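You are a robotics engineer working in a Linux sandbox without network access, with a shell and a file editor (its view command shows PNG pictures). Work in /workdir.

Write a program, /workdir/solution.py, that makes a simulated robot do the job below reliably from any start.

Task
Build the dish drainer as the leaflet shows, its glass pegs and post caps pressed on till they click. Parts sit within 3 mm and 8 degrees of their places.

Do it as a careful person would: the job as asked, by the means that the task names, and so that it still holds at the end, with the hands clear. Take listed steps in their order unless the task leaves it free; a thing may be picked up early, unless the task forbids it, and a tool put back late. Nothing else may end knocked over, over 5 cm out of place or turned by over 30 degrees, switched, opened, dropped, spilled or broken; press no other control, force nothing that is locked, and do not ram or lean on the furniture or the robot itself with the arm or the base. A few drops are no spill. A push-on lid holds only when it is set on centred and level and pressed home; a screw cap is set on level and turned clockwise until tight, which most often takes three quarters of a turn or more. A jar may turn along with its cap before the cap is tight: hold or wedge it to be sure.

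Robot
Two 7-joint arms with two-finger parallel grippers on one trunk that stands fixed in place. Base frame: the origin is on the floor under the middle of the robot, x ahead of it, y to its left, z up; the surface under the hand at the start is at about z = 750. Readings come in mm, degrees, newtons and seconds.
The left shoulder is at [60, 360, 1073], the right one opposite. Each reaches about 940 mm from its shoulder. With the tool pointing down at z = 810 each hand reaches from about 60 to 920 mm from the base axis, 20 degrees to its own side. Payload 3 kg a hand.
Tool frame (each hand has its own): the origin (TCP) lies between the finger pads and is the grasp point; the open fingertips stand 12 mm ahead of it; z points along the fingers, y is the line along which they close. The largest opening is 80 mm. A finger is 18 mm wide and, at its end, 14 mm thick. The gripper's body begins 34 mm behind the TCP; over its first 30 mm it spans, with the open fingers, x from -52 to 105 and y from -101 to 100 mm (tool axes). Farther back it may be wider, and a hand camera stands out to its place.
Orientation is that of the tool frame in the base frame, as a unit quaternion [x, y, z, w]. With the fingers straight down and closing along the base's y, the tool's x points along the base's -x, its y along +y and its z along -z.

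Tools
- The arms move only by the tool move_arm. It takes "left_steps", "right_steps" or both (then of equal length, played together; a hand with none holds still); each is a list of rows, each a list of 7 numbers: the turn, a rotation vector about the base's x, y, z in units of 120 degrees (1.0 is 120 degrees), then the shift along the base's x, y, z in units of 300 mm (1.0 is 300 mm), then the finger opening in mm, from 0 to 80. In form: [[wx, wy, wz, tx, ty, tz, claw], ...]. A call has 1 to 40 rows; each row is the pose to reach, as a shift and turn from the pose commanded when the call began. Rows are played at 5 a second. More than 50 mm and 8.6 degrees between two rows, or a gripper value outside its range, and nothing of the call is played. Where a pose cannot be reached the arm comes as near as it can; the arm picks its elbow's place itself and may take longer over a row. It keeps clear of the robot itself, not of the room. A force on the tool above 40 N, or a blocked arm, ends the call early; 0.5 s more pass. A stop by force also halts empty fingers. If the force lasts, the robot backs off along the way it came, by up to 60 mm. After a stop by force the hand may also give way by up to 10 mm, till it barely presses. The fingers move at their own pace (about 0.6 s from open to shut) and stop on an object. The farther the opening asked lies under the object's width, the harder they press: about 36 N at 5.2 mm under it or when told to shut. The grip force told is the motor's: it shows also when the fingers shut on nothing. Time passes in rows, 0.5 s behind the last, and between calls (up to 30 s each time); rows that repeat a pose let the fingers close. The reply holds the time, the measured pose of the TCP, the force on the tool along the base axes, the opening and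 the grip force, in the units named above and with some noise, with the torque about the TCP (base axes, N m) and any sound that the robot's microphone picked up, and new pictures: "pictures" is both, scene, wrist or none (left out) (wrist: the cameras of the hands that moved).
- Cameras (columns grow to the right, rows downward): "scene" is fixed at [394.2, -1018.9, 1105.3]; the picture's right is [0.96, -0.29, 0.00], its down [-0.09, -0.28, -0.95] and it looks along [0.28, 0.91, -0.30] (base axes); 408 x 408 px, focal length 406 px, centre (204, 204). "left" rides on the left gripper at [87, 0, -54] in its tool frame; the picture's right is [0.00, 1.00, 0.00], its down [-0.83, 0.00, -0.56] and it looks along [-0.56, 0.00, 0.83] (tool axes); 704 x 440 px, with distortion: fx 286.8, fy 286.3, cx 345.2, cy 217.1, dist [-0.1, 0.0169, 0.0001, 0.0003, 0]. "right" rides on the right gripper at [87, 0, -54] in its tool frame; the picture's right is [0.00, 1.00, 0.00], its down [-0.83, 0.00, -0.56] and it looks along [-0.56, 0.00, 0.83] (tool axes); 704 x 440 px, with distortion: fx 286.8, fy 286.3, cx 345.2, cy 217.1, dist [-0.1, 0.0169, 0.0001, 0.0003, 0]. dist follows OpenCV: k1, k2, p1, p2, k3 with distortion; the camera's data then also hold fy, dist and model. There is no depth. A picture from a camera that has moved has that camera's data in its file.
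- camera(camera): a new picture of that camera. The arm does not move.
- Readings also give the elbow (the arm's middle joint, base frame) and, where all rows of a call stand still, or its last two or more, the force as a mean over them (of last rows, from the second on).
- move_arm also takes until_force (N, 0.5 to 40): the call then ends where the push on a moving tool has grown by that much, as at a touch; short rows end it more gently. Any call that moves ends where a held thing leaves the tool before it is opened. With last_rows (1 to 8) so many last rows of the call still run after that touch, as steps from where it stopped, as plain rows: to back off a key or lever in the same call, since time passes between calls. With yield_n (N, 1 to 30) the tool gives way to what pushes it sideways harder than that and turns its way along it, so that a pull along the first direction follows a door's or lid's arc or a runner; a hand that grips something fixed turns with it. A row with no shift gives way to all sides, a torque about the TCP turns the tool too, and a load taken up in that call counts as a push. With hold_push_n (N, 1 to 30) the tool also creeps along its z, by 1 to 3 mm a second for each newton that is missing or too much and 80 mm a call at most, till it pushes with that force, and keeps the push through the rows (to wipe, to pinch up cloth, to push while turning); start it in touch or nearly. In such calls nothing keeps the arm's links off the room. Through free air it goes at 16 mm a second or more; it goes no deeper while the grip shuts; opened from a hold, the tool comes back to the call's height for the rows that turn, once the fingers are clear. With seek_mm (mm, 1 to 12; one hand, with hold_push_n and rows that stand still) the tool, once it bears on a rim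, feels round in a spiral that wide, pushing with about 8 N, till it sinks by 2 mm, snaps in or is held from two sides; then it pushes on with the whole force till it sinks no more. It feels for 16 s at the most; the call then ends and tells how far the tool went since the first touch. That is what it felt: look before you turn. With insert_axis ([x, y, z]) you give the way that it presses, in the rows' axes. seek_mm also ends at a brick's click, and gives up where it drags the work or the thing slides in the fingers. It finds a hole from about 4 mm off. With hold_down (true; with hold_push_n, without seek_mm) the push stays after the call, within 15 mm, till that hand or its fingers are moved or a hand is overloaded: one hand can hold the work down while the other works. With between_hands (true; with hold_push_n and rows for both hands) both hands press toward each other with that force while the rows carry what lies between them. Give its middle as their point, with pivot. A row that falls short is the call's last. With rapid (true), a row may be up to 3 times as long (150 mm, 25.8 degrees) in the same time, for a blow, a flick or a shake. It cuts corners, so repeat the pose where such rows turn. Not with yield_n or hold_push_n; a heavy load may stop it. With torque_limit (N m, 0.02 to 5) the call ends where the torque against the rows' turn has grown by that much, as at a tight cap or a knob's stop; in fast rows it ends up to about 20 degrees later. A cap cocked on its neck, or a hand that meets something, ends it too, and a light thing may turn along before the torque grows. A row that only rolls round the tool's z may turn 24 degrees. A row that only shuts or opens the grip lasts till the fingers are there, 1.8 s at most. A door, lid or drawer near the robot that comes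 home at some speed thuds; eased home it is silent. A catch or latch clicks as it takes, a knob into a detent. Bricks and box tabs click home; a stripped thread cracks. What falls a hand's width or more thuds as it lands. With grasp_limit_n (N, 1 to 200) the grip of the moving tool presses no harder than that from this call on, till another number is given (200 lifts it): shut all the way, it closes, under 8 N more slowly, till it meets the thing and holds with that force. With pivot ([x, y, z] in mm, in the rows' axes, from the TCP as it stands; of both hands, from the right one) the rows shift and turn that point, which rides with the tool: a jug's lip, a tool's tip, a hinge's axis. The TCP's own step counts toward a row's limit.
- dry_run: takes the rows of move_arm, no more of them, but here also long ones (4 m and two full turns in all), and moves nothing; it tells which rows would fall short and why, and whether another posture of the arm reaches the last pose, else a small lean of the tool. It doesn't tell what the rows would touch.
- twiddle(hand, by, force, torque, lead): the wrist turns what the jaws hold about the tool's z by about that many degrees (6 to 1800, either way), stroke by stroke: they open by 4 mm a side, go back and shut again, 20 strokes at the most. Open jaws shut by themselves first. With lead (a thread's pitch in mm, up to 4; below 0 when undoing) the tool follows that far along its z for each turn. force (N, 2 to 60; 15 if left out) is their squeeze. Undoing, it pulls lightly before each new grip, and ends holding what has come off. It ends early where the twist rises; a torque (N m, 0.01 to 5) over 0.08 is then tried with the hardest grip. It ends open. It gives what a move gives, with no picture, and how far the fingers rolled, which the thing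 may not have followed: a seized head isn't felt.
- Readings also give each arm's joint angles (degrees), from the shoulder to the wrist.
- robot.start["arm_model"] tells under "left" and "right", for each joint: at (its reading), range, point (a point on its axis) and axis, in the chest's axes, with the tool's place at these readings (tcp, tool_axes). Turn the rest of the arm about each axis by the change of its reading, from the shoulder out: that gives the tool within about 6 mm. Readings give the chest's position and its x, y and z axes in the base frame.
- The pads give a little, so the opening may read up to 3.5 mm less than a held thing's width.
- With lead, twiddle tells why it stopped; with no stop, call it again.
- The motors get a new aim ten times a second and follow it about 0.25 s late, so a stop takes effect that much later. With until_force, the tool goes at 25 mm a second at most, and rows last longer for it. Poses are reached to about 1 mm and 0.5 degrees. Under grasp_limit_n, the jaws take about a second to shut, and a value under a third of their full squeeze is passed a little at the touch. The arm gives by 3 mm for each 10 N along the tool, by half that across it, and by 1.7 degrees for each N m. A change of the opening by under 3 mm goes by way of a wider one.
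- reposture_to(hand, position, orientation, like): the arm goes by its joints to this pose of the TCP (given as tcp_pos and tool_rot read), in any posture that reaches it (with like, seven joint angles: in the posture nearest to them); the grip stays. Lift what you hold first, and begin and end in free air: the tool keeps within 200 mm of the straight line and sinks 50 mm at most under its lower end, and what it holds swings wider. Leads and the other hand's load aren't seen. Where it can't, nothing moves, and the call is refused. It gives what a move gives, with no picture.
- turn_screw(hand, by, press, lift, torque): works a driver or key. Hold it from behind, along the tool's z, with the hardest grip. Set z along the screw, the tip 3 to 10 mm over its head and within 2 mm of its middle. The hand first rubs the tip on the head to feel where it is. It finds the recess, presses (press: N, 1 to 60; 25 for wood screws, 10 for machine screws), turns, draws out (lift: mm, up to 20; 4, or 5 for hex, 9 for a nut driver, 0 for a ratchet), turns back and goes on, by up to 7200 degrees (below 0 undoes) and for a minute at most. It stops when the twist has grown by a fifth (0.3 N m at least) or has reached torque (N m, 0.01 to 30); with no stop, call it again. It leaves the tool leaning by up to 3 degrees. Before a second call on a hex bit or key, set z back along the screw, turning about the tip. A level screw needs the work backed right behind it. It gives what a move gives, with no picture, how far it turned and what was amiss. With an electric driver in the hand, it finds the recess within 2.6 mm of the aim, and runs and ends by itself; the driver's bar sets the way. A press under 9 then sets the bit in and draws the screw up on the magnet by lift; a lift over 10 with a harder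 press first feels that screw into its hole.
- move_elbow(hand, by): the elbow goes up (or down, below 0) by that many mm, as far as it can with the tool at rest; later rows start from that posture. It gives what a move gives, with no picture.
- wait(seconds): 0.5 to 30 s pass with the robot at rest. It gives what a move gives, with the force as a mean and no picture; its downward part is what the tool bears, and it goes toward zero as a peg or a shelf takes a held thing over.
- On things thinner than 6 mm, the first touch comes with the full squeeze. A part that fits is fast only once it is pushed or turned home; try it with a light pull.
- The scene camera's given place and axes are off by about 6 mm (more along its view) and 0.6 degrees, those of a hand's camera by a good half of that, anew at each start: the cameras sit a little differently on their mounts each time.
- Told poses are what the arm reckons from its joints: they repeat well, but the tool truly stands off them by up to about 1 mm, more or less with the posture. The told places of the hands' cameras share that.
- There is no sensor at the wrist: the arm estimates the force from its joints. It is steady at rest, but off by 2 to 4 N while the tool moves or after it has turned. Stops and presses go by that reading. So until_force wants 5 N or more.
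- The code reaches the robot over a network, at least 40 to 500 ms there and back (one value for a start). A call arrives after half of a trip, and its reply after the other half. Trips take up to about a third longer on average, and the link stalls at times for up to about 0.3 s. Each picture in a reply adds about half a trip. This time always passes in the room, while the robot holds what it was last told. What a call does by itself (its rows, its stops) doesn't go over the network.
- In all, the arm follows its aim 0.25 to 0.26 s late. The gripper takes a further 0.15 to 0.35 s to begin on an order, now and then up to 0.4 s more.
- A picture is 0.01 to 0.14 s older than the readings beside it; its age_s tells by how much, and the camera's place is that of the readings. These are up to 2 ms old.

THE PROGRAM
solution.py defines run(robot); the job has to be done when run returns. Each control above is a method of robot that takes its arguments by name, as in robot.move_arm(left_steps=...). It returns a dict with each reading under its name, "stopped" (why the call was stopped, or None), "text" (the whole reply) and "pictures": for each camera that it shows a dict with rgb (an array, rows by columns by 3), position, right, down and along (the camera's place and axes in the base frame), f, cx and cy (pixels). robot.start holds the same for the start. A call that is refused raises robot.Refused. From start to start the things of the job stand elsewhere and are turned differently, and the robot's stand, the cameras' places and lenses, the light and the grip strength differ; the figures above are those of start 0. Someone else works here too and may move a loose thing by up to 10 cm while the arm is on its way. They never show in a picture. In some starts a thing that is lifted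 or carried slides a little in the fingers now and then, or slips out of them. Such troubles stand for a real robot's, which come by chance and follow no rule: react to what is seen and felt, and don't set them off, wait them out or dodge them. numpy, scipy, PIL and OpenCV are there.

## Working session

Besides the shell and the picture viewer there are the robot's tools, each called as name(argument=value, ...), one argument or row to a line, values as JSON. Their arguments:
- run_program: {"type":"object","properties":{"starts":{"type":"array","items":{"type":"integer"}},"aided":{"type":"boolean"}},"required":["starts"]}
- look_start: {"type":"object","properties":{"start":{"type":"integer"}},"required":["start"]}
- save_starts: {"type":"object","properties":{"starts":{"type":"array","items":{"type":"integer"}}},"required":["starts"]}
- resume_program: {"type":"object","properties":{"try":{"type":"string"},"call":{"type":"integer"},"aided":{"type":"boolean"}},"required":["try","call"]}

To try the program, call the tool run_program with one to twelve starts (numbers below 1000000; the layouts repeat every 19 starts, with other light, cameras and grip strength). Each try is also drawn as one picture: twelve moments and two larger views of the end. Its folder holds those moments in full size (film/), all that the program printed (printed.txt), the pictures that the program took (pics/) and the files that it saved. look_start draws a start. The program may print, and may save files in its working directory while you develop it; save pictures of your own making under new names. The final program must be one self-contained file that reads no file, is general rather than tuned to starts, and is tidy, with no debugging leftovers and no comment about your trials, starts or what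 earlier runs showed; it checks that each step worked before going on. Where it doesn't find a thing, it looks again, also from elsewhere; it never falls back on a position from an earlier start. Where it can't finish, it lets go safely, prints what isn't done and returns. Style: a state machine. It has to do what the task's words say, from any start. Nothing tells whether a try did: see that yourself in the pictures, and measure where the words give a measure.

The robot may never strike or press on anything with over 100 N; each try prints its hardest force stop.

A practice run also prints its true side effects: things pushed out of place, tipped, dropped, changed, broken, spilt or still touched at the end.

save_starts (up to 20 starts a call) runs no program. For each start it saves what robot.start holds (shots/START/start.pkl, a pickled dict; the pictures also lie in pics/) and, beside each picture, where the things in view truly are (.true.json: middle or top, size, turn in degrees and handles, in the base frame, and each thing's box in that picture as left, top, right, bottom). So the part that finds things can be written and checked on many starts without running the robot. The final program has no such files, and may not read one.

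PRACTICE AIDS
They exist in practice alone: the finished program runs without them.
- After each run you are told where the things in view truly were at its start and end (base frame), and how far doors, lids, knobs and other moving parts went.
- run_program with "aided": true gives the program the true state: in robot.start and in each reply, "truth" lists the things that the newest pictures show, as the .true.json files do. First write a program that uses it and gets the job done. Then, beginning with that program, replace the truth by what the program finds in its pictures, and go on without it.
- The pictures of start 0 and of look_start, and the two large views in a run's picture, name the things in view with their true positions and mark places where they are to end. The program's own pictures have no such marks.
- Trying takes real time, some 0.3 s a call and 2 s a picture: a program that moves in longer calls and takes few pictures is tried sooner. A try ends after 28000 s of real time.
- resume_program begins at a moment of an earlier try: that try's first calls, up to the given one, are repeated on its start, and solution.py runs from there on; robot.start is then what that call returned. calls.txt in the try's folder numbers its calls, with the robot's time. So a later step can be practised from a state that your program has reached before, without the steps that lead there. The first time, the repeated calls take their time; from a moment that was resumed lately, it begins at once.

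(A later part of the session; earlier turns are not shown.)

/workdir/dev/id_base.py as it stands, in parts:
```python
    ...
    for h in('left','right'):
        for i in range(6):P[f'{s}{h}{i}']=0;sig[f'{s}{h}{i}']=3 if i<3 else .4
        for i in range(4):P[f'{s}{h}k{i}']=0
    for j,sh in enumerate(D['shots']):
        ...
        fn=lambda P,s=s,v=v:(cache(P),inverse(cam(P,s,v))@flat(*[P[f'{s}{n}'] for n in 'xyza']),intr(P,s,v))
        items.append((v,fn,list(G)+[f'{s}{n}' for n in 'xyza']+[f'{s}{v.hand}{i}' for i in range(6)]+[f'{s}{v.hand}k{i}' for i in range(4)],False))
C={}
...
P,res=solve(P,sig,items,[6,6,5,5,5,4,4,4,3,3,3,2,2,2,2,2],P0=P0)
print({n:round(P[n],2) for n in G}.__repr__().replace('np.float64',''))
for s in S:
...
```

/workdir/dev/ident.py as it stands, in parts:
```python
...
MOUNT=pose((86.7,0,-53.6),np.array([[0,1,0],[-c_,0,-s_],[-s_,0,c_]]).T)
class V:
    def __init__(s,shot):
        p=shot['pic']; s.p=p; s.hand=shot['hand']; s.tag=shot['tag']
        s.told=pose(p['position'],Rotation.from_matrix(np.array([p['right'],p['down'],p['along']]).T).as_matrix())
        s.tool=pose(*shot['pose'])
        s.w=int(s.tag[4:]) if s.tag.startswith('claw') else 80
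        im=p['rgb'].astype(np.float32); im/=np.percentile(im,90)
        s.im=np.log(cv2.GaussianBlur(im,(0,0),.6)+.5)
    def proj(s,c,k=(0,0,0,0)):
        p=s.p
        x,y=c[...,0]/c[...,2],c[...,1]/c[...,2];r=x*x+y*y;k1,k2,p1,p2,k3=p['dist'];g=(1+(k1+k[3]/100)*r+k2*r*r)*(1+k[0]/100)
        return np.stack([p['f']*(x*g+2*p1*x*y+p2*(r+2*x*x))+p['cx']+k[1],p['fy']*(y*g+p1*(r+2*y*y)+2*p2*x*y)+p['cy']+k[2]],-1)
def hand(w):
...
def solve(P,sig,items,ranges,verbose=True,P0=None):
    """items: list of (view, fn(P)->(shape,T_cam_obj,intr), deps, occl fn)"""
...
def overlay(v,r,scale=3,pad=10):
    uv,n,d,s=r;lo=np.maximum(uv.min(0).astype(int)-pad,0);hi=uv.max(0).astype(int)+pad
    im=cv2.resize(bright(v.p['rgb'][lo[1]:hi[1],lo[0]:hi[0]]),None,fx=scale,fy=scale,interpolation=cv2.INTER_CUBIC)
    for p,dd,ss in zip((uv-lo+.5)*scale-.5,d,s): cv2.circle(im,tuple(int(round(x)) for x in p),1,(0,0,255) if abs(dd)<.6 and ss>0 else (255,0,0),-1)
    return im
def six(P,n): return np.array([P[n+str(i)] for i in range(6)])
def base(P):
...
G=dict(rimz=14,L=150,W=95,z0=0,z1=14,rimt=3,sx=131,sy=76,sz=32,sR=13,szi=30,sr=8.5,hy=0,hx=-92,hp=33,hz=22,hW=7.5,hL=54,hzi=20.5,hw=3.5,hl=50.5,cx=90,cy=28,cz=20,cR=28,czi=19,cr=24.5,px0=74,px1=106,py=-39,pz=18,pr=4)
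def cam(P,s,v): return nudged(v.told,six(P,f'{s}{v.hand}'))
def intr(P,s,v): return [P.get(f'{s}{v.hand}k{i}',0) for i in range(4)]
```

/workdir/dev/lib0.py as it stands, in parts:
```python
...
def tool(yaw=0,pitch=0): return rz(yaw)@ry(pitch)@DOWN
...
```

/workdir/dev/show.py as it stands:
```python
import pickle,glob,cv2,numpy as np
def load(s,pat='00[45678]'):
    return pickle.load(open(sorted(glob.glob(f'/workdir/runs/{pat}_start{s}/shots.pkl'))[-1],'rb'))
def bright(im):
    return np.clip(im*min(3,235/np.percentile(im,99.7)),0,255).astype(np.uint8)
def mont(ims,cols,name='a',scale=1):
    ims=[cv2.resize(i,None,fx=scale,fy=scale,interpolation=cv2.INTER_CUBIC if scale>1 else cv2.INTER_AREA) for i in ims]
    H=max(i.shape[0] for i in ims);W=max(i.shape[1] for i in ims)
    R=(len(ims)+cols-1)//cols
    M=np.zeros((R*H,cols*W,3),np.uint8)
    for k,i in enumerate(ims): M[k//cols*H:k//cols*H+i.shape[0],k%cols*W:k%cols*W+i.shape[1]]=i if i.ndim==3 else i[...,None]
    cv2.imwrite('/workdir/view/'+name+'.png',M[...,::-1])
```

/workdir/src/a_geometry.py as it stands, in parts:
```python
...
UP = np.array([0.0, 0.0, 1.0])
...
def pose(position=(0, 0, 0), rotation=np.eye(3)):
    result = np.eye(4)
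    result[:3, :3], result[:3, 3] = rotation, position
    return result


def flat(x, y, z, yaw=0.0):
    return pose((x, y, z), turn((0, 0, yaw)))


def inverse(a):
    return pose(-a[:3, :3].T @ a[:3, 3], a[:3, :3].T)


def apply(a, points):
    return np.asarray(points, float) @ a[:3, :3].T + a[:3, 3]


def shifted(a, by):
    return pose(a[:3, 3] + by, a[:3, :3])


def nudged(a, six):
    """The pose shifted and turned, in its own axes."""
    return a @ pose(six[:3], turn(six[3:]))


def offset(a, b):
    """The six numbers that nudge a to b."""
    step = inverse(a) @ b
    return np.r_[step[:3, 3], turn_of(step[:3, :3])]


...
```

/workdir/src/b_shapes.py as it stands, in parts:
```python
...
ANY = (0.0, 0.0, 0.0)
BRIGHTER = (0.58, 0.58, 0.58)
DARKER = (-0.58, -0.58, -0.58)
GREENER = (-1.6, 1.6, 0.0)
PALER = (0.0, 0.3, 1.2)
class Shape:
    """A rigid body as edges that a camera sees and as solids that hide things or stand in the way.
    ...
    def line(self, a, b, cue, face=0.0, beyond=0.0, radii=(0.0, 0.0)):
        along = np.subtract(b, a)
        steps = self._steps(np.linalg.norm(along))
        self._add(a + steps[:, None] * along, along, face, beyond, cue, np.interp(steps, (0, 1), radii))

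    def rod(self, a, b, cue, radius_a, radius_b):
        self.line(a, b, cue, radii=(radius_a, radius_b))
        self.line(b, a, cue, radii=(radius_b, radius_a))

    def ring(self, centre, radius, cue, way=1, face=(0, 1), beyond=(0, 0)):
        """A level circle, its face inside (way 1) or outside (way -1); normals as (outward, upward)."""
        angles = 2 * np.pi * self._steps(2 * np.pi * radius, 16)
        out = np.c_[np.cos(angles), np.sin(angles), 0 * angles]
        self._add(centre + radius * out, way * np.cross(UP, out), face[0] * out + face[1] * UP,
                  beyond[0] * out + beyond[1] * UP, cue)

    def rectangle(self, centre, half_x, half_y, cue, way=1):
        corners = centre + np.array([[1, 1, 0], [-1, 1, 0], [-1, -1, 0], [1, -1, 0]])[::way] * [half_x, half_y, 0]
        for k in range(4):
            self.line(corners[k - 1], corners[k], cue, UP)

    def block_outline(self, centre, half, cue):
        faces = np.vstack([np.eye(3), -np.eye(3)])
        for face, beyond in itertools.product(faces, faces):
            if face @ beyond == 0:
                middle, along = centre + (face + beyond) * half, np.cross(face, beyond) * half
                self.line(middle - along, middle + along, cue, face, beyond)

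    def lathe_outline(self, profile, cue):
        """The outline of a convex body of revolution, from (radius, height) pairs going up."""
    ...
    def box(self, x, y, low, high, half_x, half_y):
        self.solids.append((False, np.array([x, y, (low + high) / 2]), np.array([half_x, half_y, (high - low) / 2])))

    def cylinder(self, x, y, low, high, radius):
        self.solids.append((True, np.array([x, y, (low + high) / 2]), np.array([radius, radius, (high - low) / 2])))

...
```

```bash
cd /workdir/dev; cat > id_base2.py <<'E'
from ident import *
P=pickle.load(open('P.pkl','rb'));sig={};items=[]
S=[1,11,12,16,7,4];C={};P['z0']=0
def cache(P):
    k=tuple(P[n] for n in G)
    if k not in C:C[k]=base(P)
    return C[k]
P0={}
for s in S:
    D=load(s);t=D['truth'][0]
    for n,x,sg in zip('xyza',[*t['centre'][:2],750,t['yaw']],[.4,.4,.1,.4]):P0[f'{s}{n}']=x;sig[f'{s}{n}']=sg
    for h in('left','right'):
        for i in range(6):P0[f'{s}{h}{i}']=0;sig[f'{s}{h}{i}']=5 if i<3 else .5
        for i in range(4):P0[f'{s}{h}k{i}']=0;sig[f'{s}{h}k{i}']=[1,2,2,1][i]
    for j,sh in enumerate(D['shots']):
        if j not in(2,3,4,5,6,7,8,9,12,13,14,15,18,20):continue
        v=V(sh);v.key=f'{s}v{j}_'
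        for i in range(6):P[v.key+str(i)]=0;sig[v.key+str(i)]=1 if i<3 else .15
        fn=lambda P,s=s,v=v:(cache(P),inverse(nudged(nudged(v.told@inverse(MOUNT),six(P,v.key))@MOUNT,six(P,f'{s}{v.hand}')))@flat(*[P[f'{s}{n}'] for n in 'xyza']),intr(P,s,v))
        items.append((v,fn,list(G)+[f'{s}{n}' for n in 'xyza']+[f'{s}{v.hand}{i}' for i in range(6)]+[v.key+str(i) for i in range(6)]+[f'{s}{v.hand}k{i}' for i in range(4)],False))
P0={**P,**P0}
P,res=solve(P,sig,items,[8,6,6,5,4,3],P0=P0,verbose=False)
sig.update({n:3 for n in G})
P,res=solve(P,sig,items,[4,3,3,2,2,2,2,2],P0=P0)
print({n:round(P[n],2) for n in G}.__repr__().replace('np.float64',''))
for s in S:
    print(s,np.array([P[f'{s}{n}']-P0[f'{s}{n}'] for n in 'xyza']))
    for h in('left','right'):print('   ',six(P,f'{s}{h}'),np.array([P[f'{s}{h}k{i}'] for i in range(4)]))
A=[];B=[]
for v,*_ in items:
    R=v.tool[:3,:3];w=lambda x:np.r_[R@x[:3],R@x[3:]]
    a=w(six(P,v.key));b=w(offset(v.told@inverse(MOUNT),v.tool));A.append(a);B.append(b)
    if v.key[:2] in('12','4v'):print(v.key,v.hand,a,b)
A=np.array(A);B=np.array(B);print(A.std(0),B.std(0),(A-B).std(0),B.mean(0))
print(np.mean([offset(MOUNT,inverse(v.tool)@v.told) for v,*_ in items],0))
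pickle.dump(P,open('P2.pkl','wb'))
E
export OMP_NUM_THREADS=1; time python3 id_base2.py
```

```text
inl [0.76 0.78 0.86 0.82 0.82 0.87 0.83 0.88 0.86 0.81 0.82 0.9  0.84 0.85 0.9  0.87 0.89 0.89 0.92 0.94 0.9  0.87 0.9  0.87 0.9  0.87 0.94 0.91 0.89 0.88 0.9  0.88 0.91 0.91 0.91 0.86 0.9  0.86 0.92
 0.88 0.86 0.87 0.8  0.84 0.87 0.85 0.82 0.89 0.88 0.82 0.85 0.84 0.84 0.85 0.83 0.83 0.88 0.87 0.84 0.85 0.9  0.9  0.87 0.87 0.91 0.89 0.93 0.89 0.84 0.85 0.91 0.81 0.86 0.78 0.81 0.88 0.83 0.73
 0.83 0.72 0.8  0.72 0.83 0.83] 0.859
{'rimz': (15.56), 'L': (148.35), 'W': (93.91), 'z0': (5.98), 'z1': (18.31), 'rimt': (3.58), 'sx': (130.73), 'sy': (75.27), 'sz': (31.58), 'sR': (12.41), 'szi': (30.23), 'sr': (8.04), 'hy': (-0.02), 'hx': (-93.06), 'hp': (32.66), 'hz': (24.25), 'hW': (7.5), 'hL': (54.4), 'hzi': (22.2), 'hw': (3.17), 'hl': (50.02), 'cx': (87.11), 'cy': (25.59), 'cz': (21.72), 'cR': (28.29), 'czi': (19.8), 'cr': (24.36), 'px0': (71.13), 'px1': (104.78), 'py': (-40.29), 'pz': (21.74), 'pr': (3.17)}
1 [-0.03  0.96  0.01 -0.01]
    [ 1.07 -0.04  6.65  0.21 -0.21 -0.26] [ 0.46 -0.72  0.71 -0.19]
    [ 0.09 -1.35  6.93  0.15  0.06  0.34] [ 0.15 -1.55  0.31 -0.02]
11 [ 0.17 -0.13 -0.    0.47]
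    [-1.82  2.29 -4.98 -0.14  0.08  0.16] [ 0.13 -0.46 -0.69  0.11]
    [ 2.62  1.42 -5.92  0.12 -0.39  0.39] [-0.11 -0.97 -0.74  0.15]
12 [-0.09  0.23  0.    0.04]
    [-1.69 -1.51  0.24  0.08 -0.2  -0.01] [ 0.31 -0.59 -0.4   0.03]
    [ 0.73 -0.52 -0.88  0.05  0.15 -0.05] [ 0.17 -0.93 -0.17  0.07]
16 [-0.02 -0.42  0.    0.14]
    [-0.52  3.26  2.69 -0.01 -0.02 -0.  ] [ 0.47 -0.76  0.11 -0.21]
    [ 0.64 -1.29  3.06  0.    0.04 -0.02] [ 0.24 -1.31  0.21  0.03]
7 [ 0.18 -0.3  -0.    0.07]
    [ 3.52  0.   -3.42 -0.   -0.27  0.34] [ 0.19 -0.57 -0.38  0.19]
    [ 1.22 -0.35 -3.34 -0.09 -0.11 -0.17] [ 0.13 -0.32 -0.53  0.16]
4 [-0.14  0.37  0.    0.02]
    [ 0.39 -2.86  6.17  0.11 -0.35 -0.22] [ 0.33 -0.61 -0.03  0.04]
    [-2.   -0.97  1.08  0.48  0.01 -0.24] [ 0.37 -0.79  0.05 -0.03]
12v2_ right [-0.89  1.11 -0.35  0.07  0.09  0.04] [-0.69 -1.06 -0.43 -0.04  0.06 -0.04]
12v3_ right [ 0.51  0.82  0.14  0.06 -0.03 -0.01] [-0.91 -0.88 -0.35 -0.06  0.08 -0.04]
12v4_ right [-0.31 -0.45  0.5   0.    0.01 -0.02] [-1.03 -1.11 -0.24  0.06  0.11 -0.06]
12v5_ right [-0.71 -0.87 -0.15 -0.01  0.06 -0.03] [-0.67 -1.1  -0.42 -0.08 -0.01 -0.15]
12v6_ right [-0.93 -0.86 -0.06 -0.03  0.08 -0.01] [-0.8  -0.56 -0.25 -0.   -0.03 -0.05]
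12v7_ right [-0.71 -1.25  0.   -0.09  0.09 -0.01] [-0.89 -0.93 -0.29  0.04 -0.02 -0.05]
12v8_ left [ 1.49 -0.22 -0.02 -0.   -0.05 -0.04] [ 0.92 -0.64  0.22 -0.05  0.06 -0.1 ]
12v9_ left [-0.46  0.24 -0.08  0.02  0.06  0.03] [ 0.39 -0.49  0.2   0.   -0.03  0.01]
12v12_ left [ 0.12 -0.52  0.22 -0.   -0.01  0.  ] [ 0.42 -0.66  0.21  0.02  0.02 -0.05]
12v13_ left [ 0.56 -0.57 -0.02 -0.04 -0.06 -0.03] [ 0.76 -0.53  0.18 -0.15  0.01 -0.02]
12v14_ left [0.38 0.1  0.07 0.04 0.01 0.03] [ 0.51 -0.41 -0.07  0.06  0.03 -0.01]
12v15_ left [ 1.16  0.44  0.23  0.01  0.   -0.  ] [ 1.07  0.02 -0.2  -0.07 -0.01 -0.  ]
12v18_ left [ 0.13  0.43 -0.23  0.03 -0.02 -0.  ] [ 0.63 -0.19  0.28  0.02 -0.04  0.02]
12v20_ left [ 0.23  0.18 -0.33  0.02 -0.03 -0.  ] [ 0.57 -0.19  0.31 -0.06  0.04  0.02]
4v2_ right [-1.21  0.75 -0.3   0.04  0.06  0.01] [-0.68 -0.73  0.09 -0.03 -0.04 -0.  ]
4v3_ right [ 0.38  0.4  -0.27  0.03  0.03  0.02] [-0.6  -0.53  0.01 -0.02 -0.04 -0.06]
4v4_ right [-0.04 -0.54  0.24 -0.04  0.07  0.02] [-0.81 -0.58  0.06 -0.05 -0.02 -0.02]
4v5_ right [-0.39 -0.07  0.04  0.03  0.03 -0.01] [-0.92 -0.64 -0.26  0.04 -0.01  0.03]
4v6_ right [-0.58 -0.38  0.38 -0.07  0.06 -0.02] [-0.68 -0.55  0.09 -0.09 -0.07 -0.06]
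4v7_ right [-0.75 -0.43 -0.01 -0.05  0.02 -0.01] [-0.65 -0.52 -0.34 -0.11 -0.1  -0.  ]
4v8_ left [ 0.75 -0.87  0.   -0.05 -0.05  0.01] [ 0.64 -0.31 -0.09  0.   -0.02 -0.08]
4v9_ left [-0.72 -0.68  0.14 -0.07  0.06 -0.01] [ 0.58 -0.11  0.46 -0.03  0.02 -0.02]
4v12_ left [ 0.7   0.44  0.24  0.04  0.06 -0.  ] [ 0.33 -0.38  0.19 -0.11 -0.01 -0.01]
4v13_ left [ 0.45  0.19 -0.13  0.06  0.02  0.  ] [ 0.92 -0.55  0.09 -0.04  0.03 -0.01]
4v14_ left [ 1.44  0.19  0.26 -0.03  0.01  0.02] [ 0.39 -0.52  0.1  -0.02  0.01  0.02]
4v15_ left [ 1.18 -0.37 -0.12 -0.06 -0.01  0.06] [ 0.42 -0.29 -0.09  0.03 -0.08 -0.06]
4v18_ left [-0.14 -0.63 -0.44 -0.01  0.01 -0.03] [ 0.42 -0.35  0.2  -0.07 -0.03 -0.03]
4v20_ left [-0.24 -0.28 -0.31 -0.02  0.01 -0.02] [ 0.32 -0.08  0.39  0.03 -0.01  0.03]
[0.7  0.58 0.31 0.05 0.05 0.02] [0.61 0.57 0.25 0.07 0.06 0.05] [0.7  0.58 0.37 0.07 0.08 0.05] [-0.32 -0.22  0.   -0.02  0.04 -0.01]
[ 0.18  0.19  0.1  -0.03  0.01 -0.01]
real	0m25.517s
user	0m25.299s
sys	0m0.212s
```

```bash
cd /workdir/dev; sed -i "s/^sig.update({n:3 for n in G})/P.update(sx=132,sy=76,hp=33,hx=-94,hy=0);sig.update({n:3 for n in G if n not in('sx','sy','hp','hx','hy')})/; s/if v.key\[:2\] in('12','4v')/if v.key[:2] in('4v',)/; s/P,res=solve(P,sig,items,\[4,3,3,2,2,2,2,2\],P0=P0)/P,res=solve(P,sig,items,[4,3,3,2,2,2,2,2],P0=P0,verbose=False)/" id_base2.py; export OMP_NUM_THREADS=1; python3 id_base2.py
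```

```text
{'rimz': (14.98), 'L': (149.81), 'W': (94.81), 'z0': (5.5), 'z1': (17.73), 'rimt': (3.63), 'sx': 132, 'sy': 76, 'sz': (31.13), 'sR': (12.53), 'szi': (29.76), 'sr': (8.12), 'hy': 0, 'hx': -94, 'hp': 33, 'hz': (23.64), 'hW': (7.5), 'hL': (54.92), 'hzi': (21.55), 'hw': (3.2), 'hl': (50.51), 'cx': (87.96), 'cy': (25.84), 'cz': (21.14), 'cR': (28.56), 'czi': (19.21), 'cr': (24.59), 'px0': (71.81), 'px1': (105.77), 'py': (-40.67), 'pz': (21.19), 'pr': (3.2)}
1 [-0.05  1.02  0.   -0.01]
    [ 1.28 -0.31  5.09  0.23 -0.2  -0.26] [ 0.24 -0.78  0.48 -0.26]
    [-0.15 -1.71  5.36  0.16  0.05  0.34] [-0.02 -1.37  0.12 -0.11]
11 [ 0.18  0.05 -0.    0.45]
    [-1.81  2.05 -6.48 -0.11  0.09  0.18] [-0.17 -0.32 -0.82  0.05]
    [ 2.33  0.9  -7.53  0.13 -0.4   0.4 ] [-0.27 -0.64 -0.95  0.04]
12 [-0.16  0.38  0.    0.03]
    [-1.75 -1.66 -1.39  0.11 -0.19  0.01] [ 0.07 -0.49 -0.55  0.01]
    [ 0.33 -0.99 -2.41  0.07  0.14 -0.03] [-0.01 -0.7  -0.44 -0.04]
16 [ 0.02 -0.3   0.    0.14]
    [-0.38  2.92  1.32  0.03 -0.04  0.  ] [ 0.15 -0.88 -0.1  -0.27]
    [ 0.26 -1.76  1.49  0.03  0.04 -0.02] [ 0.04 -1.09  0.06 -0.05]
7 [ 0.13 -0.2  -0.    0.06]
    [ 3.67 -0.13 -5.09  0.03 -0.26  0.35] [-0.04 -0.51 -0.56  0.18]
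    [ 0.84 -0.72 -4.92 -0.07 -0.11 -0.16] [-0.06 -0.07 -0.73  0.07]
4 [-0.23  0.3   0.    0.03]
    [ 0.73 -3.01  4.57  0.12 -0.35 -0.22] [ 0.18 -0.83 -0.35 -0.04]
    [-2.23 -1.09 -0.48  0.49  0.01 -0.24] [ 0.17 -0.69 -0.1  -0.14]
4v2_ right [-0.17  0.3  -0.13  0.02 -0.02 -0.  ] [-0.68 -0.73  0.09 -0.03 -0.04 -0.  ]
4v3_ right [ 0.01 -0.04 -0.13 -0.    0.05  0.03] [-0.6  -0.53  0.01 -0.02 -0.04 -0.06]
4v4_ right [-0.19 -0.33  0.13 -0.02  0.07  0.02] [-0.81 -0.58  0.06 -0.05 -0.02 -0.02]
4v5_ right [-0.84 -0.2  -0.02  0.02  0.05  0.  ] [-0.92 -0.64 -0.26  0.04 -0.01  0.03]
4v6_ right [-0.51 -0.2   0.26 -0.04  0.05 -0.02] [-0.68 -0.55  0.09 -0.09 -0.07 -0.06]
4v7_ right [-0.6  -0.58 -0.15 -0.05  0.01 -0.  ] [-0.65 -0.52 -0.34 -0.11 -0.1  -0.  ]
4v8_ left [ 0.28 -0.33  0.08 -0.01 -0.01 -0.01] [ 0.64 -0.31 -0.09  0.   -0.02 -0.08]
4v9_ left [ 0.14 -0.15  0.23 -0.02 -0.01  0.01] [ 0.58 -0.11  0.46 -0.03  0.02 -0.02]
4v12_ left [ 0.5  -0.07  0.17  0.01  0.09 -0.  ] [ 0.33 -0.38  0.19 -0.11 -0.01 -0.01]
4v13_ left [ 0.57 -0.4  -0.18  0.02  0.03 -0.01] [ 0.92 -0.55  0.09 -0.04  0.03 -0.01]
4v14_ left [ 0.88  0.24  0.1  -0.01  0.05  0.  ] [ 0.39 -0.52  0.1  -0.02  0.01  0.02]
4v15_ left [ 1.13  0.06 -0.31 -0.03  0.    0.05] [ 0.42 -0.29 -0.09  0.03 -0.08 -0.06]
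4v18_ left [ 0.18 -0.26 -0.28  0.01 -0.02 -0.02] [ 0.42 -0.35  0.2  -0.07 -0.03 -0.03]
4v20_ left [ 0.06  0.1  -0.12 -0.   -0.03 -0.02] [ 0.32 -0.08  0.39  0.03 -0.01  0.03]
[0.46 0.39 0.24 0.04 0.05 0.02] [0.61 0.57 0.25 0.07 0.06 0.05] [0.48 0.45 0.31 0.06 0.07 0.05] [-0.32 -0.22  0.   -0.02  0.04 -0.01]
[ 0.18  0.19  0.1  -0.03  0.01 -0.01]
```

```bash
cd /workdir/dev; python3 - <<'E'
s=open('ident.py').read()
s=s.replace("p['cx']+k[1]","p['cx']-.5+k[1]").replace("p['cy']+k[2]","p['cy']-.5+k[2]")
s=s.replace("        s.tool=pose(*shot['pose'])\n","        s.tool=pose(*shot['pose']); s.told=shifted(s.told,(s.tool-s.told@inverse(MOUNT))[:3,3]/2)\n")
open('ident.py','w').write(s)
E
cat > id_3.py <<'E'
from ident import *
P=pickle.load(open('P2.pkl','rb'));P={n:P[n] for n in G};sig={};items=[];fitems=[]
S=[1,11,12,16,7,4,0,8,10,13,15,17,18];B=base(P);Vs={}
F=dict(fx=9,fx2=-9,fz0=-8,fz1=12,fy=8,fy2=14,fyt=8,fo=0)
def finger(P,w):
    f=Shape(1.2)
    for sg in(-1,1):
        y=sg*(w/2+P['fy'])+P['fo'];y2=sg*(w/2+P['fy2'])+P['fo'];yt=sg*(w/2+P['fyt'])+P['fo']
        L=lambda a,b,c:f.line(*([a,b][::sg]),c)
        L((P['fx'],y,10),(P['fx'],y,-6),BRIGHTER)
        L((P['fx'],y2,-6),(P['fx'],y2,10),BRIGHTER)
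        L((7,yt,P['fz0']),(-7,yt,P['fz0']),BRIGHTER)
        L((P['fx'],sg*(w/2+13),P['fz1']),(P['fx'],sg*(w/2+9.5),P['fz1']),BRIGHTER)
        L((P['fx'],sg*(w/2+7),P['fz1']),(P['fx'],sg*(w/2+2),P['fz1']),DARKER)
        L((P['fx2'],sg*(w/2+2),P['fz0']),(P['fx2'],sg*(w/2+7),P['fz0']),DARKER)
    return f
P.update(F)
for s in S:
    D=load(s);t=D['truth'][0]
    for n,x,sg in zip('xyza',[*t['centre'][:2],750,t['yaw']],[.4,.4,.1,.4]):P[f'{s}{n}']=x;sig[f'{s}{n}']=sg
    for h in('left','right'):
        for i in range(6):P[f'{s}{h}{i}']=0;sig[f'{s}{h}{i}']=5 if i<3 else .4
    for j,sh in enumerate(D['shots']):
        v=V(sh);v.key=f'{s}v{j}_';Vs[s,j]=v
        for i in range(6):P[v.key+str(i)]=0
        if j in(0,3,5,8,11,13,18,19,20):
            fitems.append((v,lambda P,s=s,v=v:(finger(P,v.w),inverse(nudged(MOUNT,six(P,f'{s}{v.hand}'))),[0]*4),list(F)+[f'{s}{v.hand}{i}' for i in range(6)],True))
        if j not in(2,3,4,5,6,7,8,9,12,13,14,15):continue
        for i in range(6):sig[v.key+str(i)]=.4 if i<3 else .05
        fn=lambda P,s=s,v=v:(B,inverse(nudged(nudged(v.told@inverse(MOUNT),six(P,v.key))@MOUNT,six(P,f'{s}{v.hand}')))@flat(*[P[f'{s}{n}'] for n in 'xyza']),[0]*4)
        items.append((v,fn,[f'{s}{n}' for n in 'xyza']+[f'{s}{v.hand}{i}' for i in range(6)]+[v.key+str(i) for i in range(6)],False))
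P0=dict(P)
P,res=solve(P,sig,items,[10,9,8,6,6,5,4,3,2,2],P0=P0,verbose=False)
P1=dict(P)
P,res=solve(P,{n:3 for n in F},fitems,[12,10,8,6,6,5,4,4],P0=P0,verbose=False)
pr=lambda F:print({n:round(float(P[n]),2) for n in F})
pr(F)
P,res=solve(P,{**sig,**{n:3 for n in F}},items+fitems,[5,4,3,2,2,2],P0=P0,verbose=False)
pr(F)
M=np.array([six(P,f'{s}{h}') for s in S for h in('left','right')]);M1=np.array([six(P1,f'{s}{h}') for s in S for h in('left','right')])
print(M.mean(0),M.std(0),(M-M1).mean(0),(M-M1).std(0))
print(np.std([six(P,i[0].key) for i in items],0))
pickle.dump({k:nudged(nudged(v.told@inverse(MOUNT),six(P,v.key))@MOUNT,six(P,f'{k[0]}{v.hand}')) for k,v in Vs.items()},open('cams.pkl','wb'))
pickle.dump(P,open('P3.pkl','wb'))
r=res[len(items):]
print([round(np.mean((abs(x[2])<.6)&(x[3]>0)),2).item() for x in r[:27]])
mont([overlay(fitems[i][0],r[i],3) for i in(0,14,16)],1)
E
export OMP_NUM_THREADS=1; time python3 id_3.py
```

```text
{'fx': 10.03, 'fx2': -6.33, 'fz0': -6.72, 'fz1': 8.56, 'fy': 8.39, 'fy2': 13.4, 'fyt': 6.95, 'fo': 0.08}
{'fx': 10.37, 'fx2': -5.69, 'fz0': -6.89, 'fz1': 8.37, 'fy': 8.15, 'fy2': 13.16, 'fyt': 6.65, 'fo': 0.1}
[ 0.21  0.31 -1.01  0.08 -0.11  0.01] [2.22 1.87 4.22 0.22 0.23 0.25] [ 0.01  0.   -0.01  0.   -0.    0.  ] [0.28 0.32 0.32 0.04 0.04 0.03]
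[0.28 0.28 0.23 0.02 0.02 0.01]
[0.88, 0.88, 0.64, 0.82, 0.86, 0.71, 0.34, 0.19, 0.64, 0.9, 0.89, 0.85, 0.88, 0.85, 0.85, 0.27, 0.14, 0.58, 0.87, 0.91, 0.84, 0.86, 0.82, 0.84, 0.32, 0.14, 0.65]
real	0m41.176s
user	0m40.104s
sys	0m1.008s
```

View /workdir/view/a.png

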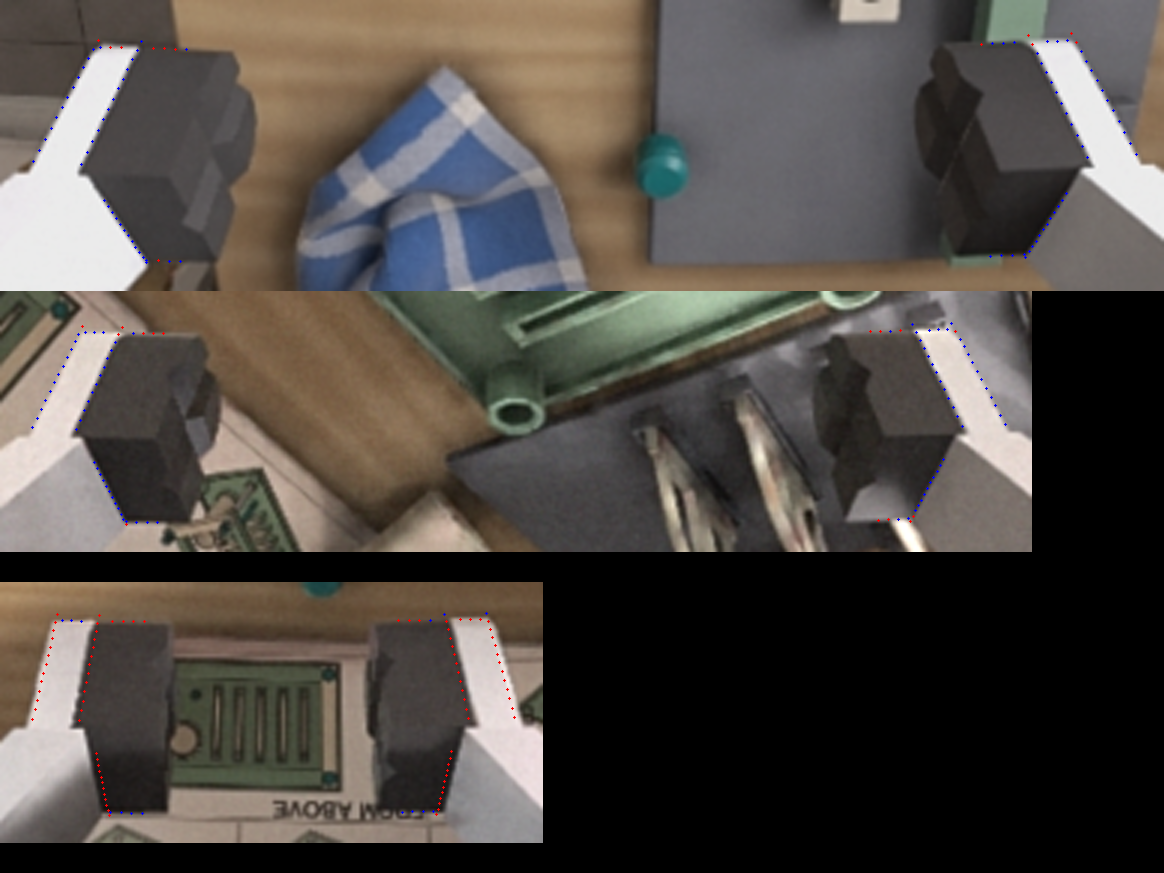

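```bash
cd /workdir/dev; python3 - <<'E'
s=open('id_3.py').read()
s=s.replace("if j in(0,3,5,8,11,13,18,19,20)","if j in(0,3,5,6,8,11,13,14)").replace("fo=0)","fo=0,fz2=11)")
s=s.replace("L((P['fx'],sg*(w/2+7),P['fz1']),(P['fx'],sg*(w/2+2),P['fz1']),DARKER)","L((P['fx'],sg*(w/2+7),P['fz2']),(P['fx'],sg*(w/2+2),P['fz2']),DARKER)").replace(",10),",",7),")
s=s.replace("[12,10,8,6,6,5,4,4]","[12,10,8,6,6,5,4,4,4,4,4,4]").replace("[5,4,3,2,2,2]","[5,4,3,3,3,2,2,2,2]")
open('id_3.py','w').write(s)
E
cat > id_4.py <<'E'
from ident import *
cams=pickle.load(open('cams.pkl','rb'))
S=[1,11,12,16,7,4,8,15,17,18]
D={s:load(s) for s in S};Vs={(s,j):V(sh) for s in S for j,sh in enumerate(D[s]['shots'])}
def hoop(P):
    h=Shape(5);r=P['r'];top=P['top']-r;y=P['y']-r;c=P['c'];cz=P['cz']
    pts=[(0,y,18)]+[(0,y-c+c*np.cos(a),top-cz+cz*np.sin(a)) for a in np.linspace(0,np.pi/2,5)]
    pts=pts+[(0,-p[1],p[2]) for p in pts[::-1]]
    for a,b in zip(pts,pts[1:]):h.rod(a,b,BRIGHTER,r,r)
    for sg in(-1,1):
        h.line((0,sg*P['w'],22),(0,sg*P['w'],64),ANY)
    h.box(0,0,14,68,2,11)
    return h
def post(P):
    h=Shape(4);h.rod((0,0,20),(0,0,78),ANY,P['R'],P['R']);h.rod((0,0,90),(0,0,114),ANY,P['r'],P['r'])
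    h.ring((0,0,P['sz']),P['sR'],BRIGHTER);h.ring((0,0,P['tz']),P['tr'],BRIGHTER);h.cylinder(0,0,0,80,7);h.cylinder(0,0,80,114,4.3)
    return h
def peg(P):
    h=Shape(4);h.lathe_outline([(P['r0'],P['z0']),(P['r1'],P['z1']),(P['r2'],P['z2'])],GREENER);return h
def cup(P):
    h=Shape(5);h.ring((0,0,P['z0']),P['r0'],ANY,-1,(1,0),(0,-1));h.rod((0,0,18),(0,0,86),ANY,P['r1'],P['r2']);h.rod((0,0,2),(0,0,14),ANY,P['ra'],P['rb']);h.ring((0,0,P['z']),P['R'],BRIGHTER);h.ring((0,0,P['zi']),P['r'],BRIGHTER,-1);return h
def rail(P):
    h=Shape(6);h.block_outline((0,0,P['z']),(P['L'],P['W'],P['H']),GREENER if P['L']>100 else PALER)
    for sg in(-1,1):h.ring((sg*P['hx'],0,P['hz']),P['hr'],DARKER)
    return h
def tray(P):
    h=Shape(8);h.rectangle((P['x'],P['y'],P['z']),P['L'],P['W'],(-1.2,0,1.2));return h
def run(name,mk,G,js,sel=lambda t:True,z=None,show=(),dyaw=0,rs=[5,5,4,4,3,3,3,2,2,2,2]):
    P=dict(G);sig={};items=[];C={}
    def sh(P):
        k=tuple(P[n] for n in G)
        if k not in C:C[k]=mk(P)
        return C[k]
    keys=[]
    for s in S:
        for i,t in enumerate([t for t in D[s]['truth'] if t['name']==name]):
            t['i']=i
            if t['tilt'] or not sel(t):continue
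            k=f'{s}_{i}';keys.append(k)
            for n,x,sg in zip('xya',[*t['centre'][:2],t['yaw']+dyaw],[.5,.5,.4]):P[k+n]=x;sig[k+n]=sg
            for j in js:
                items.append((Vs[s,j],lambda P,k=k,c=cams[s,j],z=t['foot_top_z'][0]:(sh(P),inverse(c)@flat(P[k+'x'],P[k+'y'],z,P[k+'a']),[0]*4),list(G)+[k+n for n in 'xya'],False))
    P0=dict(P)
    P,res=solve(P,{**sig,**{n:3 for n in G}},items,rs,verbose=False)
    print(name,{n:round(float(P[n]),2) for n in G},np.std([[P[k+n]-P0[k+n] for n in 'xya'] for k in keys],0),np.mean([np.mean((abs(r[2])<.6)&(r[3]>0)) for r in res if r]).round(2))
    return [overlay(items[i][0],res[i],2.5) for i in show],{k:np.array([P[k+n] for n in 'xya']) for k in keys}
L=[8,9,10,11,16,17];o=[]
a,H=run('plate hoop',hoop,dict(r=3,top=74,y=49,c=20,cz=20),L,show=[4,5]);o+=a
a,PO=run('corner post',post,dict(R=8,r=4.7,sz=83,sR=8,tz=118,tr=3.5),L,show=[4]);o+=a
a,PE=run('glass peg',peg,dict(r0=8,z0=0,r1=7,z1=75,r2=4,z2=80),L,show=[5]);o+=a
a,_=run('cutlery cup',cup,dict(z0=0,r0=23,ra=24,rb=24,r1=24.5,r2=27.5,z=88,R=27.5,zi=88,r=25),L+[12,13,19],show=[2]);o+=a
a,_=run('long rail',rail,dict(L=145,W=11,H=6,z=6,hx=132,hz=12,hr=5.5),[0,1,2,3,4,6])
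a,_=run('short rail',rail,dict(L=89,W=11,H=6,z=6,hx=76,hz=12,hr=5.5),[0,1,2,3,4,6],dyaw=90)
a,_=run('plate hoop',tray,dict(x=35,y=37,z=0,L=158,W=99),L,sel=lambda t:t['i']==2,rs=[14,14,12,10,8,6,4,3,3,2,2])
for s in S[:4]:
    d=H[f'{s}_4']-H[f'{s}_0'];T=inverse(flat(*H[f'{s}_2'][:2],0,np.degrees(np.arctan2(d[1],d[0]))))
    print(np.concatenate([apply(T,x)[:2] for x in [H[f'{s}_0'],H[f'{s}_3'],PO[f'{s}_0'],PO[f'{s}_3'],PE[f'{s}_0']]]))
mont(o,5)
E
export OMP_NUM_THREADS=1; python3 id_3.py; time python3 id_4.py
```

```text
{'fx': 9.11, 'fx2': -6.95, 'fz0': -6.41, 'fz1': 9.5, 'fy': 8.97, 'fy2': 14.03, 'fyt': 7.2, 'fo': 0.08, 'fz2': 9.17}
{'fx': 9.08, 'fx2': -6.52, 'fz0': -6.48, 'fz1': 9.63, 'fy': 8.97, 'fy2': 14.03, 'fyt': 7.05, 'fo': 0.08, 'fz2': 9.32}
[ 0.2   0.31 -1.01  0.08 -0.1   0.  ] [2.27 1.9  4.25 0.22 0.23 0.26] [ 0.   -0.   -0.02  0.   -0.   -0.  ] [0.29 0.33 0.33 0.04 0.04 0.03]
[0.28 0.29 0.23 0.02 0.02 0.01]
[0.94, 0.98, 0.71, 0.9, 0.92, 0.94, 0.79, 0.93, 0.98, 0.93, 0.89, 0.98, 0.96, 0.86, 0.92, 0.97, 1.0, 1.0, 0.94, 0.88, 0.94, 0.91, 0.93, 0.84, 0.96, 0.96, 0.91]Traceback (most recent call last):
  File "/workdir/dev/id_4.py", line 48, in <module>
    a,H=run('plate hoop',hoop,dict(r=3,top=74,y=49,c=20,cz=20),L,show=[4,5]);o+=a
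        ~~~^^^^^^^^^^^^^^^^^^^^^^^^^^^^^^^^^^^^^^^^^^^^^^^^^^^^^^^^^^^^^^^^^
  File "/workdir/dev/id_4.py", line 44, in run
    P,res=solve(P,{**sig,**{n:3 for n in G}},items,rs,verbose=False)
          ~~~~~^^^^^^^^^^^^^^^^^^^^^^^^^^^^^^^^^^^^^^^^^^^^^^^^^^^^^
  File "/workdir/dev/ident.py", line 46, in solve
    sh,T,k,eye,X,(Tn,fa)=pts(v,fn,P);C=apply(T,X)
                         ~~~^^^^^^^^
  File "/workdir/dev/ident.py", line 42, in pts
    sh,T,k=fn(P); eye=inverse(T)[:3,3]; X,Tn,fa=sh.outline(eye); return sh,T,k,eye,X,(Tn,fa)
           ~~^^^
  File "/workdir/dev/id_4.py", line 42, in <lambda>
    items.append((Vs[s,j],lambda P,k=k,c=cams[s,j],z=t['foot_top_z'][0]:(sh(P),inverse(c)@flat(P[k+'x'],P[k+'y'],z,P[k+'a']),[0]*4),list(G)+[k+n for n in 'xya'],False))
                                                                         ~~^^^
  File "/workdir/dev/id_4.py", line 32, in sh
    if k not in C:C[k]=mk(P)
                       ~~^^^
  File "/workdir/dev/id_4.py", line 11, in hoop
    h.line((0,sg*P['w'],22),(0,sg*P['w'],64),ANY)
                 ~^^^^^
KeyError: 'w'

real	0m1.661s
user	0m1.356s
sys	0m0.293s
```

View /workdir/view/a.png

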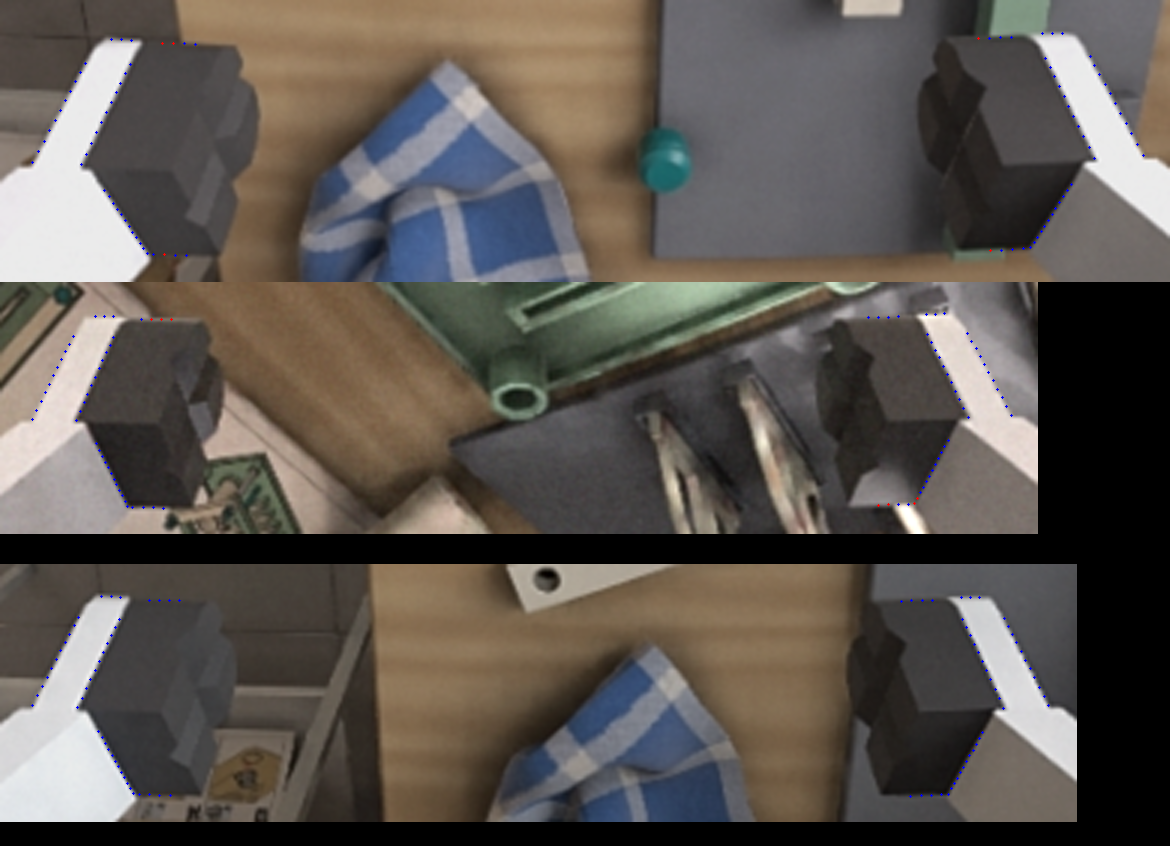

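```bash
cd /workdir/dev; sed -i 's/dict(r=3,top=74/dict(w=11,r=3,top=74/' id_4.py; export OMP_NUM_THREADS=1; time python3 id_4.py
```

```text
plate hoop {'w': 10.93, 'r': 2.95, 'top': 72.99, 'y': 48.68, 'c': 29.86, 'cz': 33.09} [0.33 0.13 0.12] 0.38
corner post {'R': 7.79, 'r': 4.38, 'sz': 84.15, 'sR': 8.07, 'tz': 116.29, 'tr': 4.51} [0.39 0.39 0.  ] 0.7
glass peg {'r0': 7.39, 'z0': 1.0, 'r1': 6.36, 'z1': 71.85, 'r2': 3.95, 'z2': 79.27} [0.43 0.5  0.  ] 0.85
cutlery cup {'z0': 1.58, 'r0': 24.06, 'ra': 24.23, 'rb': 24.33, 'r1': 24.55, 'r2': 27.64, 'z': 87.97, 'R': 27.66, 'zi': 88.03, 'r': 24.1} [0.3  0.59 0.  ] 0.83
long rail {'L': 145.2, 'W': 11.71, 'H': 5.94, 'z': 5.6, 'hx': 132.02, 'hz': 11.33, 'hr': 4.86} [0.3  0.37 0.22] 0.7
short rail {'L': 88.9, 'W': 11.06, 'H': 5.81, 'z': 5.69, 'hx': 76.0, 'hz': 11.31, 'hr': 4.88} [0.33 0.36 0.27] 0.83
plate hoop {'x': 37.8, 'y': 40.4, 'z': -2.7, 'L': 159.98, 'W': 105.22} [0.39 0.52 0.22] 0.72
[-89.94  -0.01  45.02  -0.03 -91.71 106.7   64.1  106.97 115.93 106.94]
[-89.77   0.02  45.23   0.39 -91.58 106.24  64.03 106.19 115.7  105.96]
[-89.95   0.01  44.91  -0.11 -91.98 106.21  63.92 106.43 115.98 106.55]
[-90.07   0.01  45.03  -0.   -91.82 106.27  64.17 106.03 116.12 106.12]
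real	0m21.327s
user	0m20.853s
sys	0m0.460s
```

View /workdir/view/a.png

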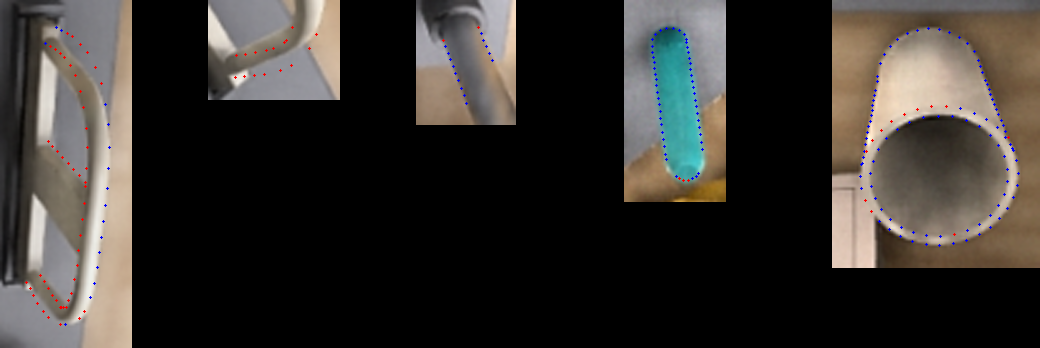

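```bash
cd /workdir/dev; cat > t.py <<'E'
from ident import *
cams=pickle.load(open('cams.pkl','rb'))
def plane(s,j,c,u,W,z0,z1):
    v=V(load(s)['shots'][j]);a,b=np.meshgrid(np.arange(-W,W,.2),np.arange(z1,z0,-.2))
    X=np.array(c)+a[...,None]*np.array(u)+b[...,None]*UP
    q=v.proj(apply(inverse(cams[s,j]),X)).astype(np.float32)
    im=bright(cv2.remap(v.p['rgb'],q[...,0],q[...,1],cv2.INTER_CUBIC))
    for x in range(-W,W,10):
        for z in range(0,z1,10):cv2.circle(im,((x+W)*5,(z1-z)*5),2 if x==0 or z%50==0 else 1,(255,0,0),-1)
    return im
a=[plane(1,19,[477,297,758],[0,1,0],60,-5,125),plane(11,11,[625,389,758],[-.017,1,0],60,-5,125)]
b=np.hstack([plane(7,16,[543,451,758],[1,0,0],20,-5,125),plane(16,16,[577,403,758],[1,0,0],20,-5,125)])
mont([np.hstack(a+[b])],1,scale=.9)
E
python3 t.py
```

```text
(no output)
```

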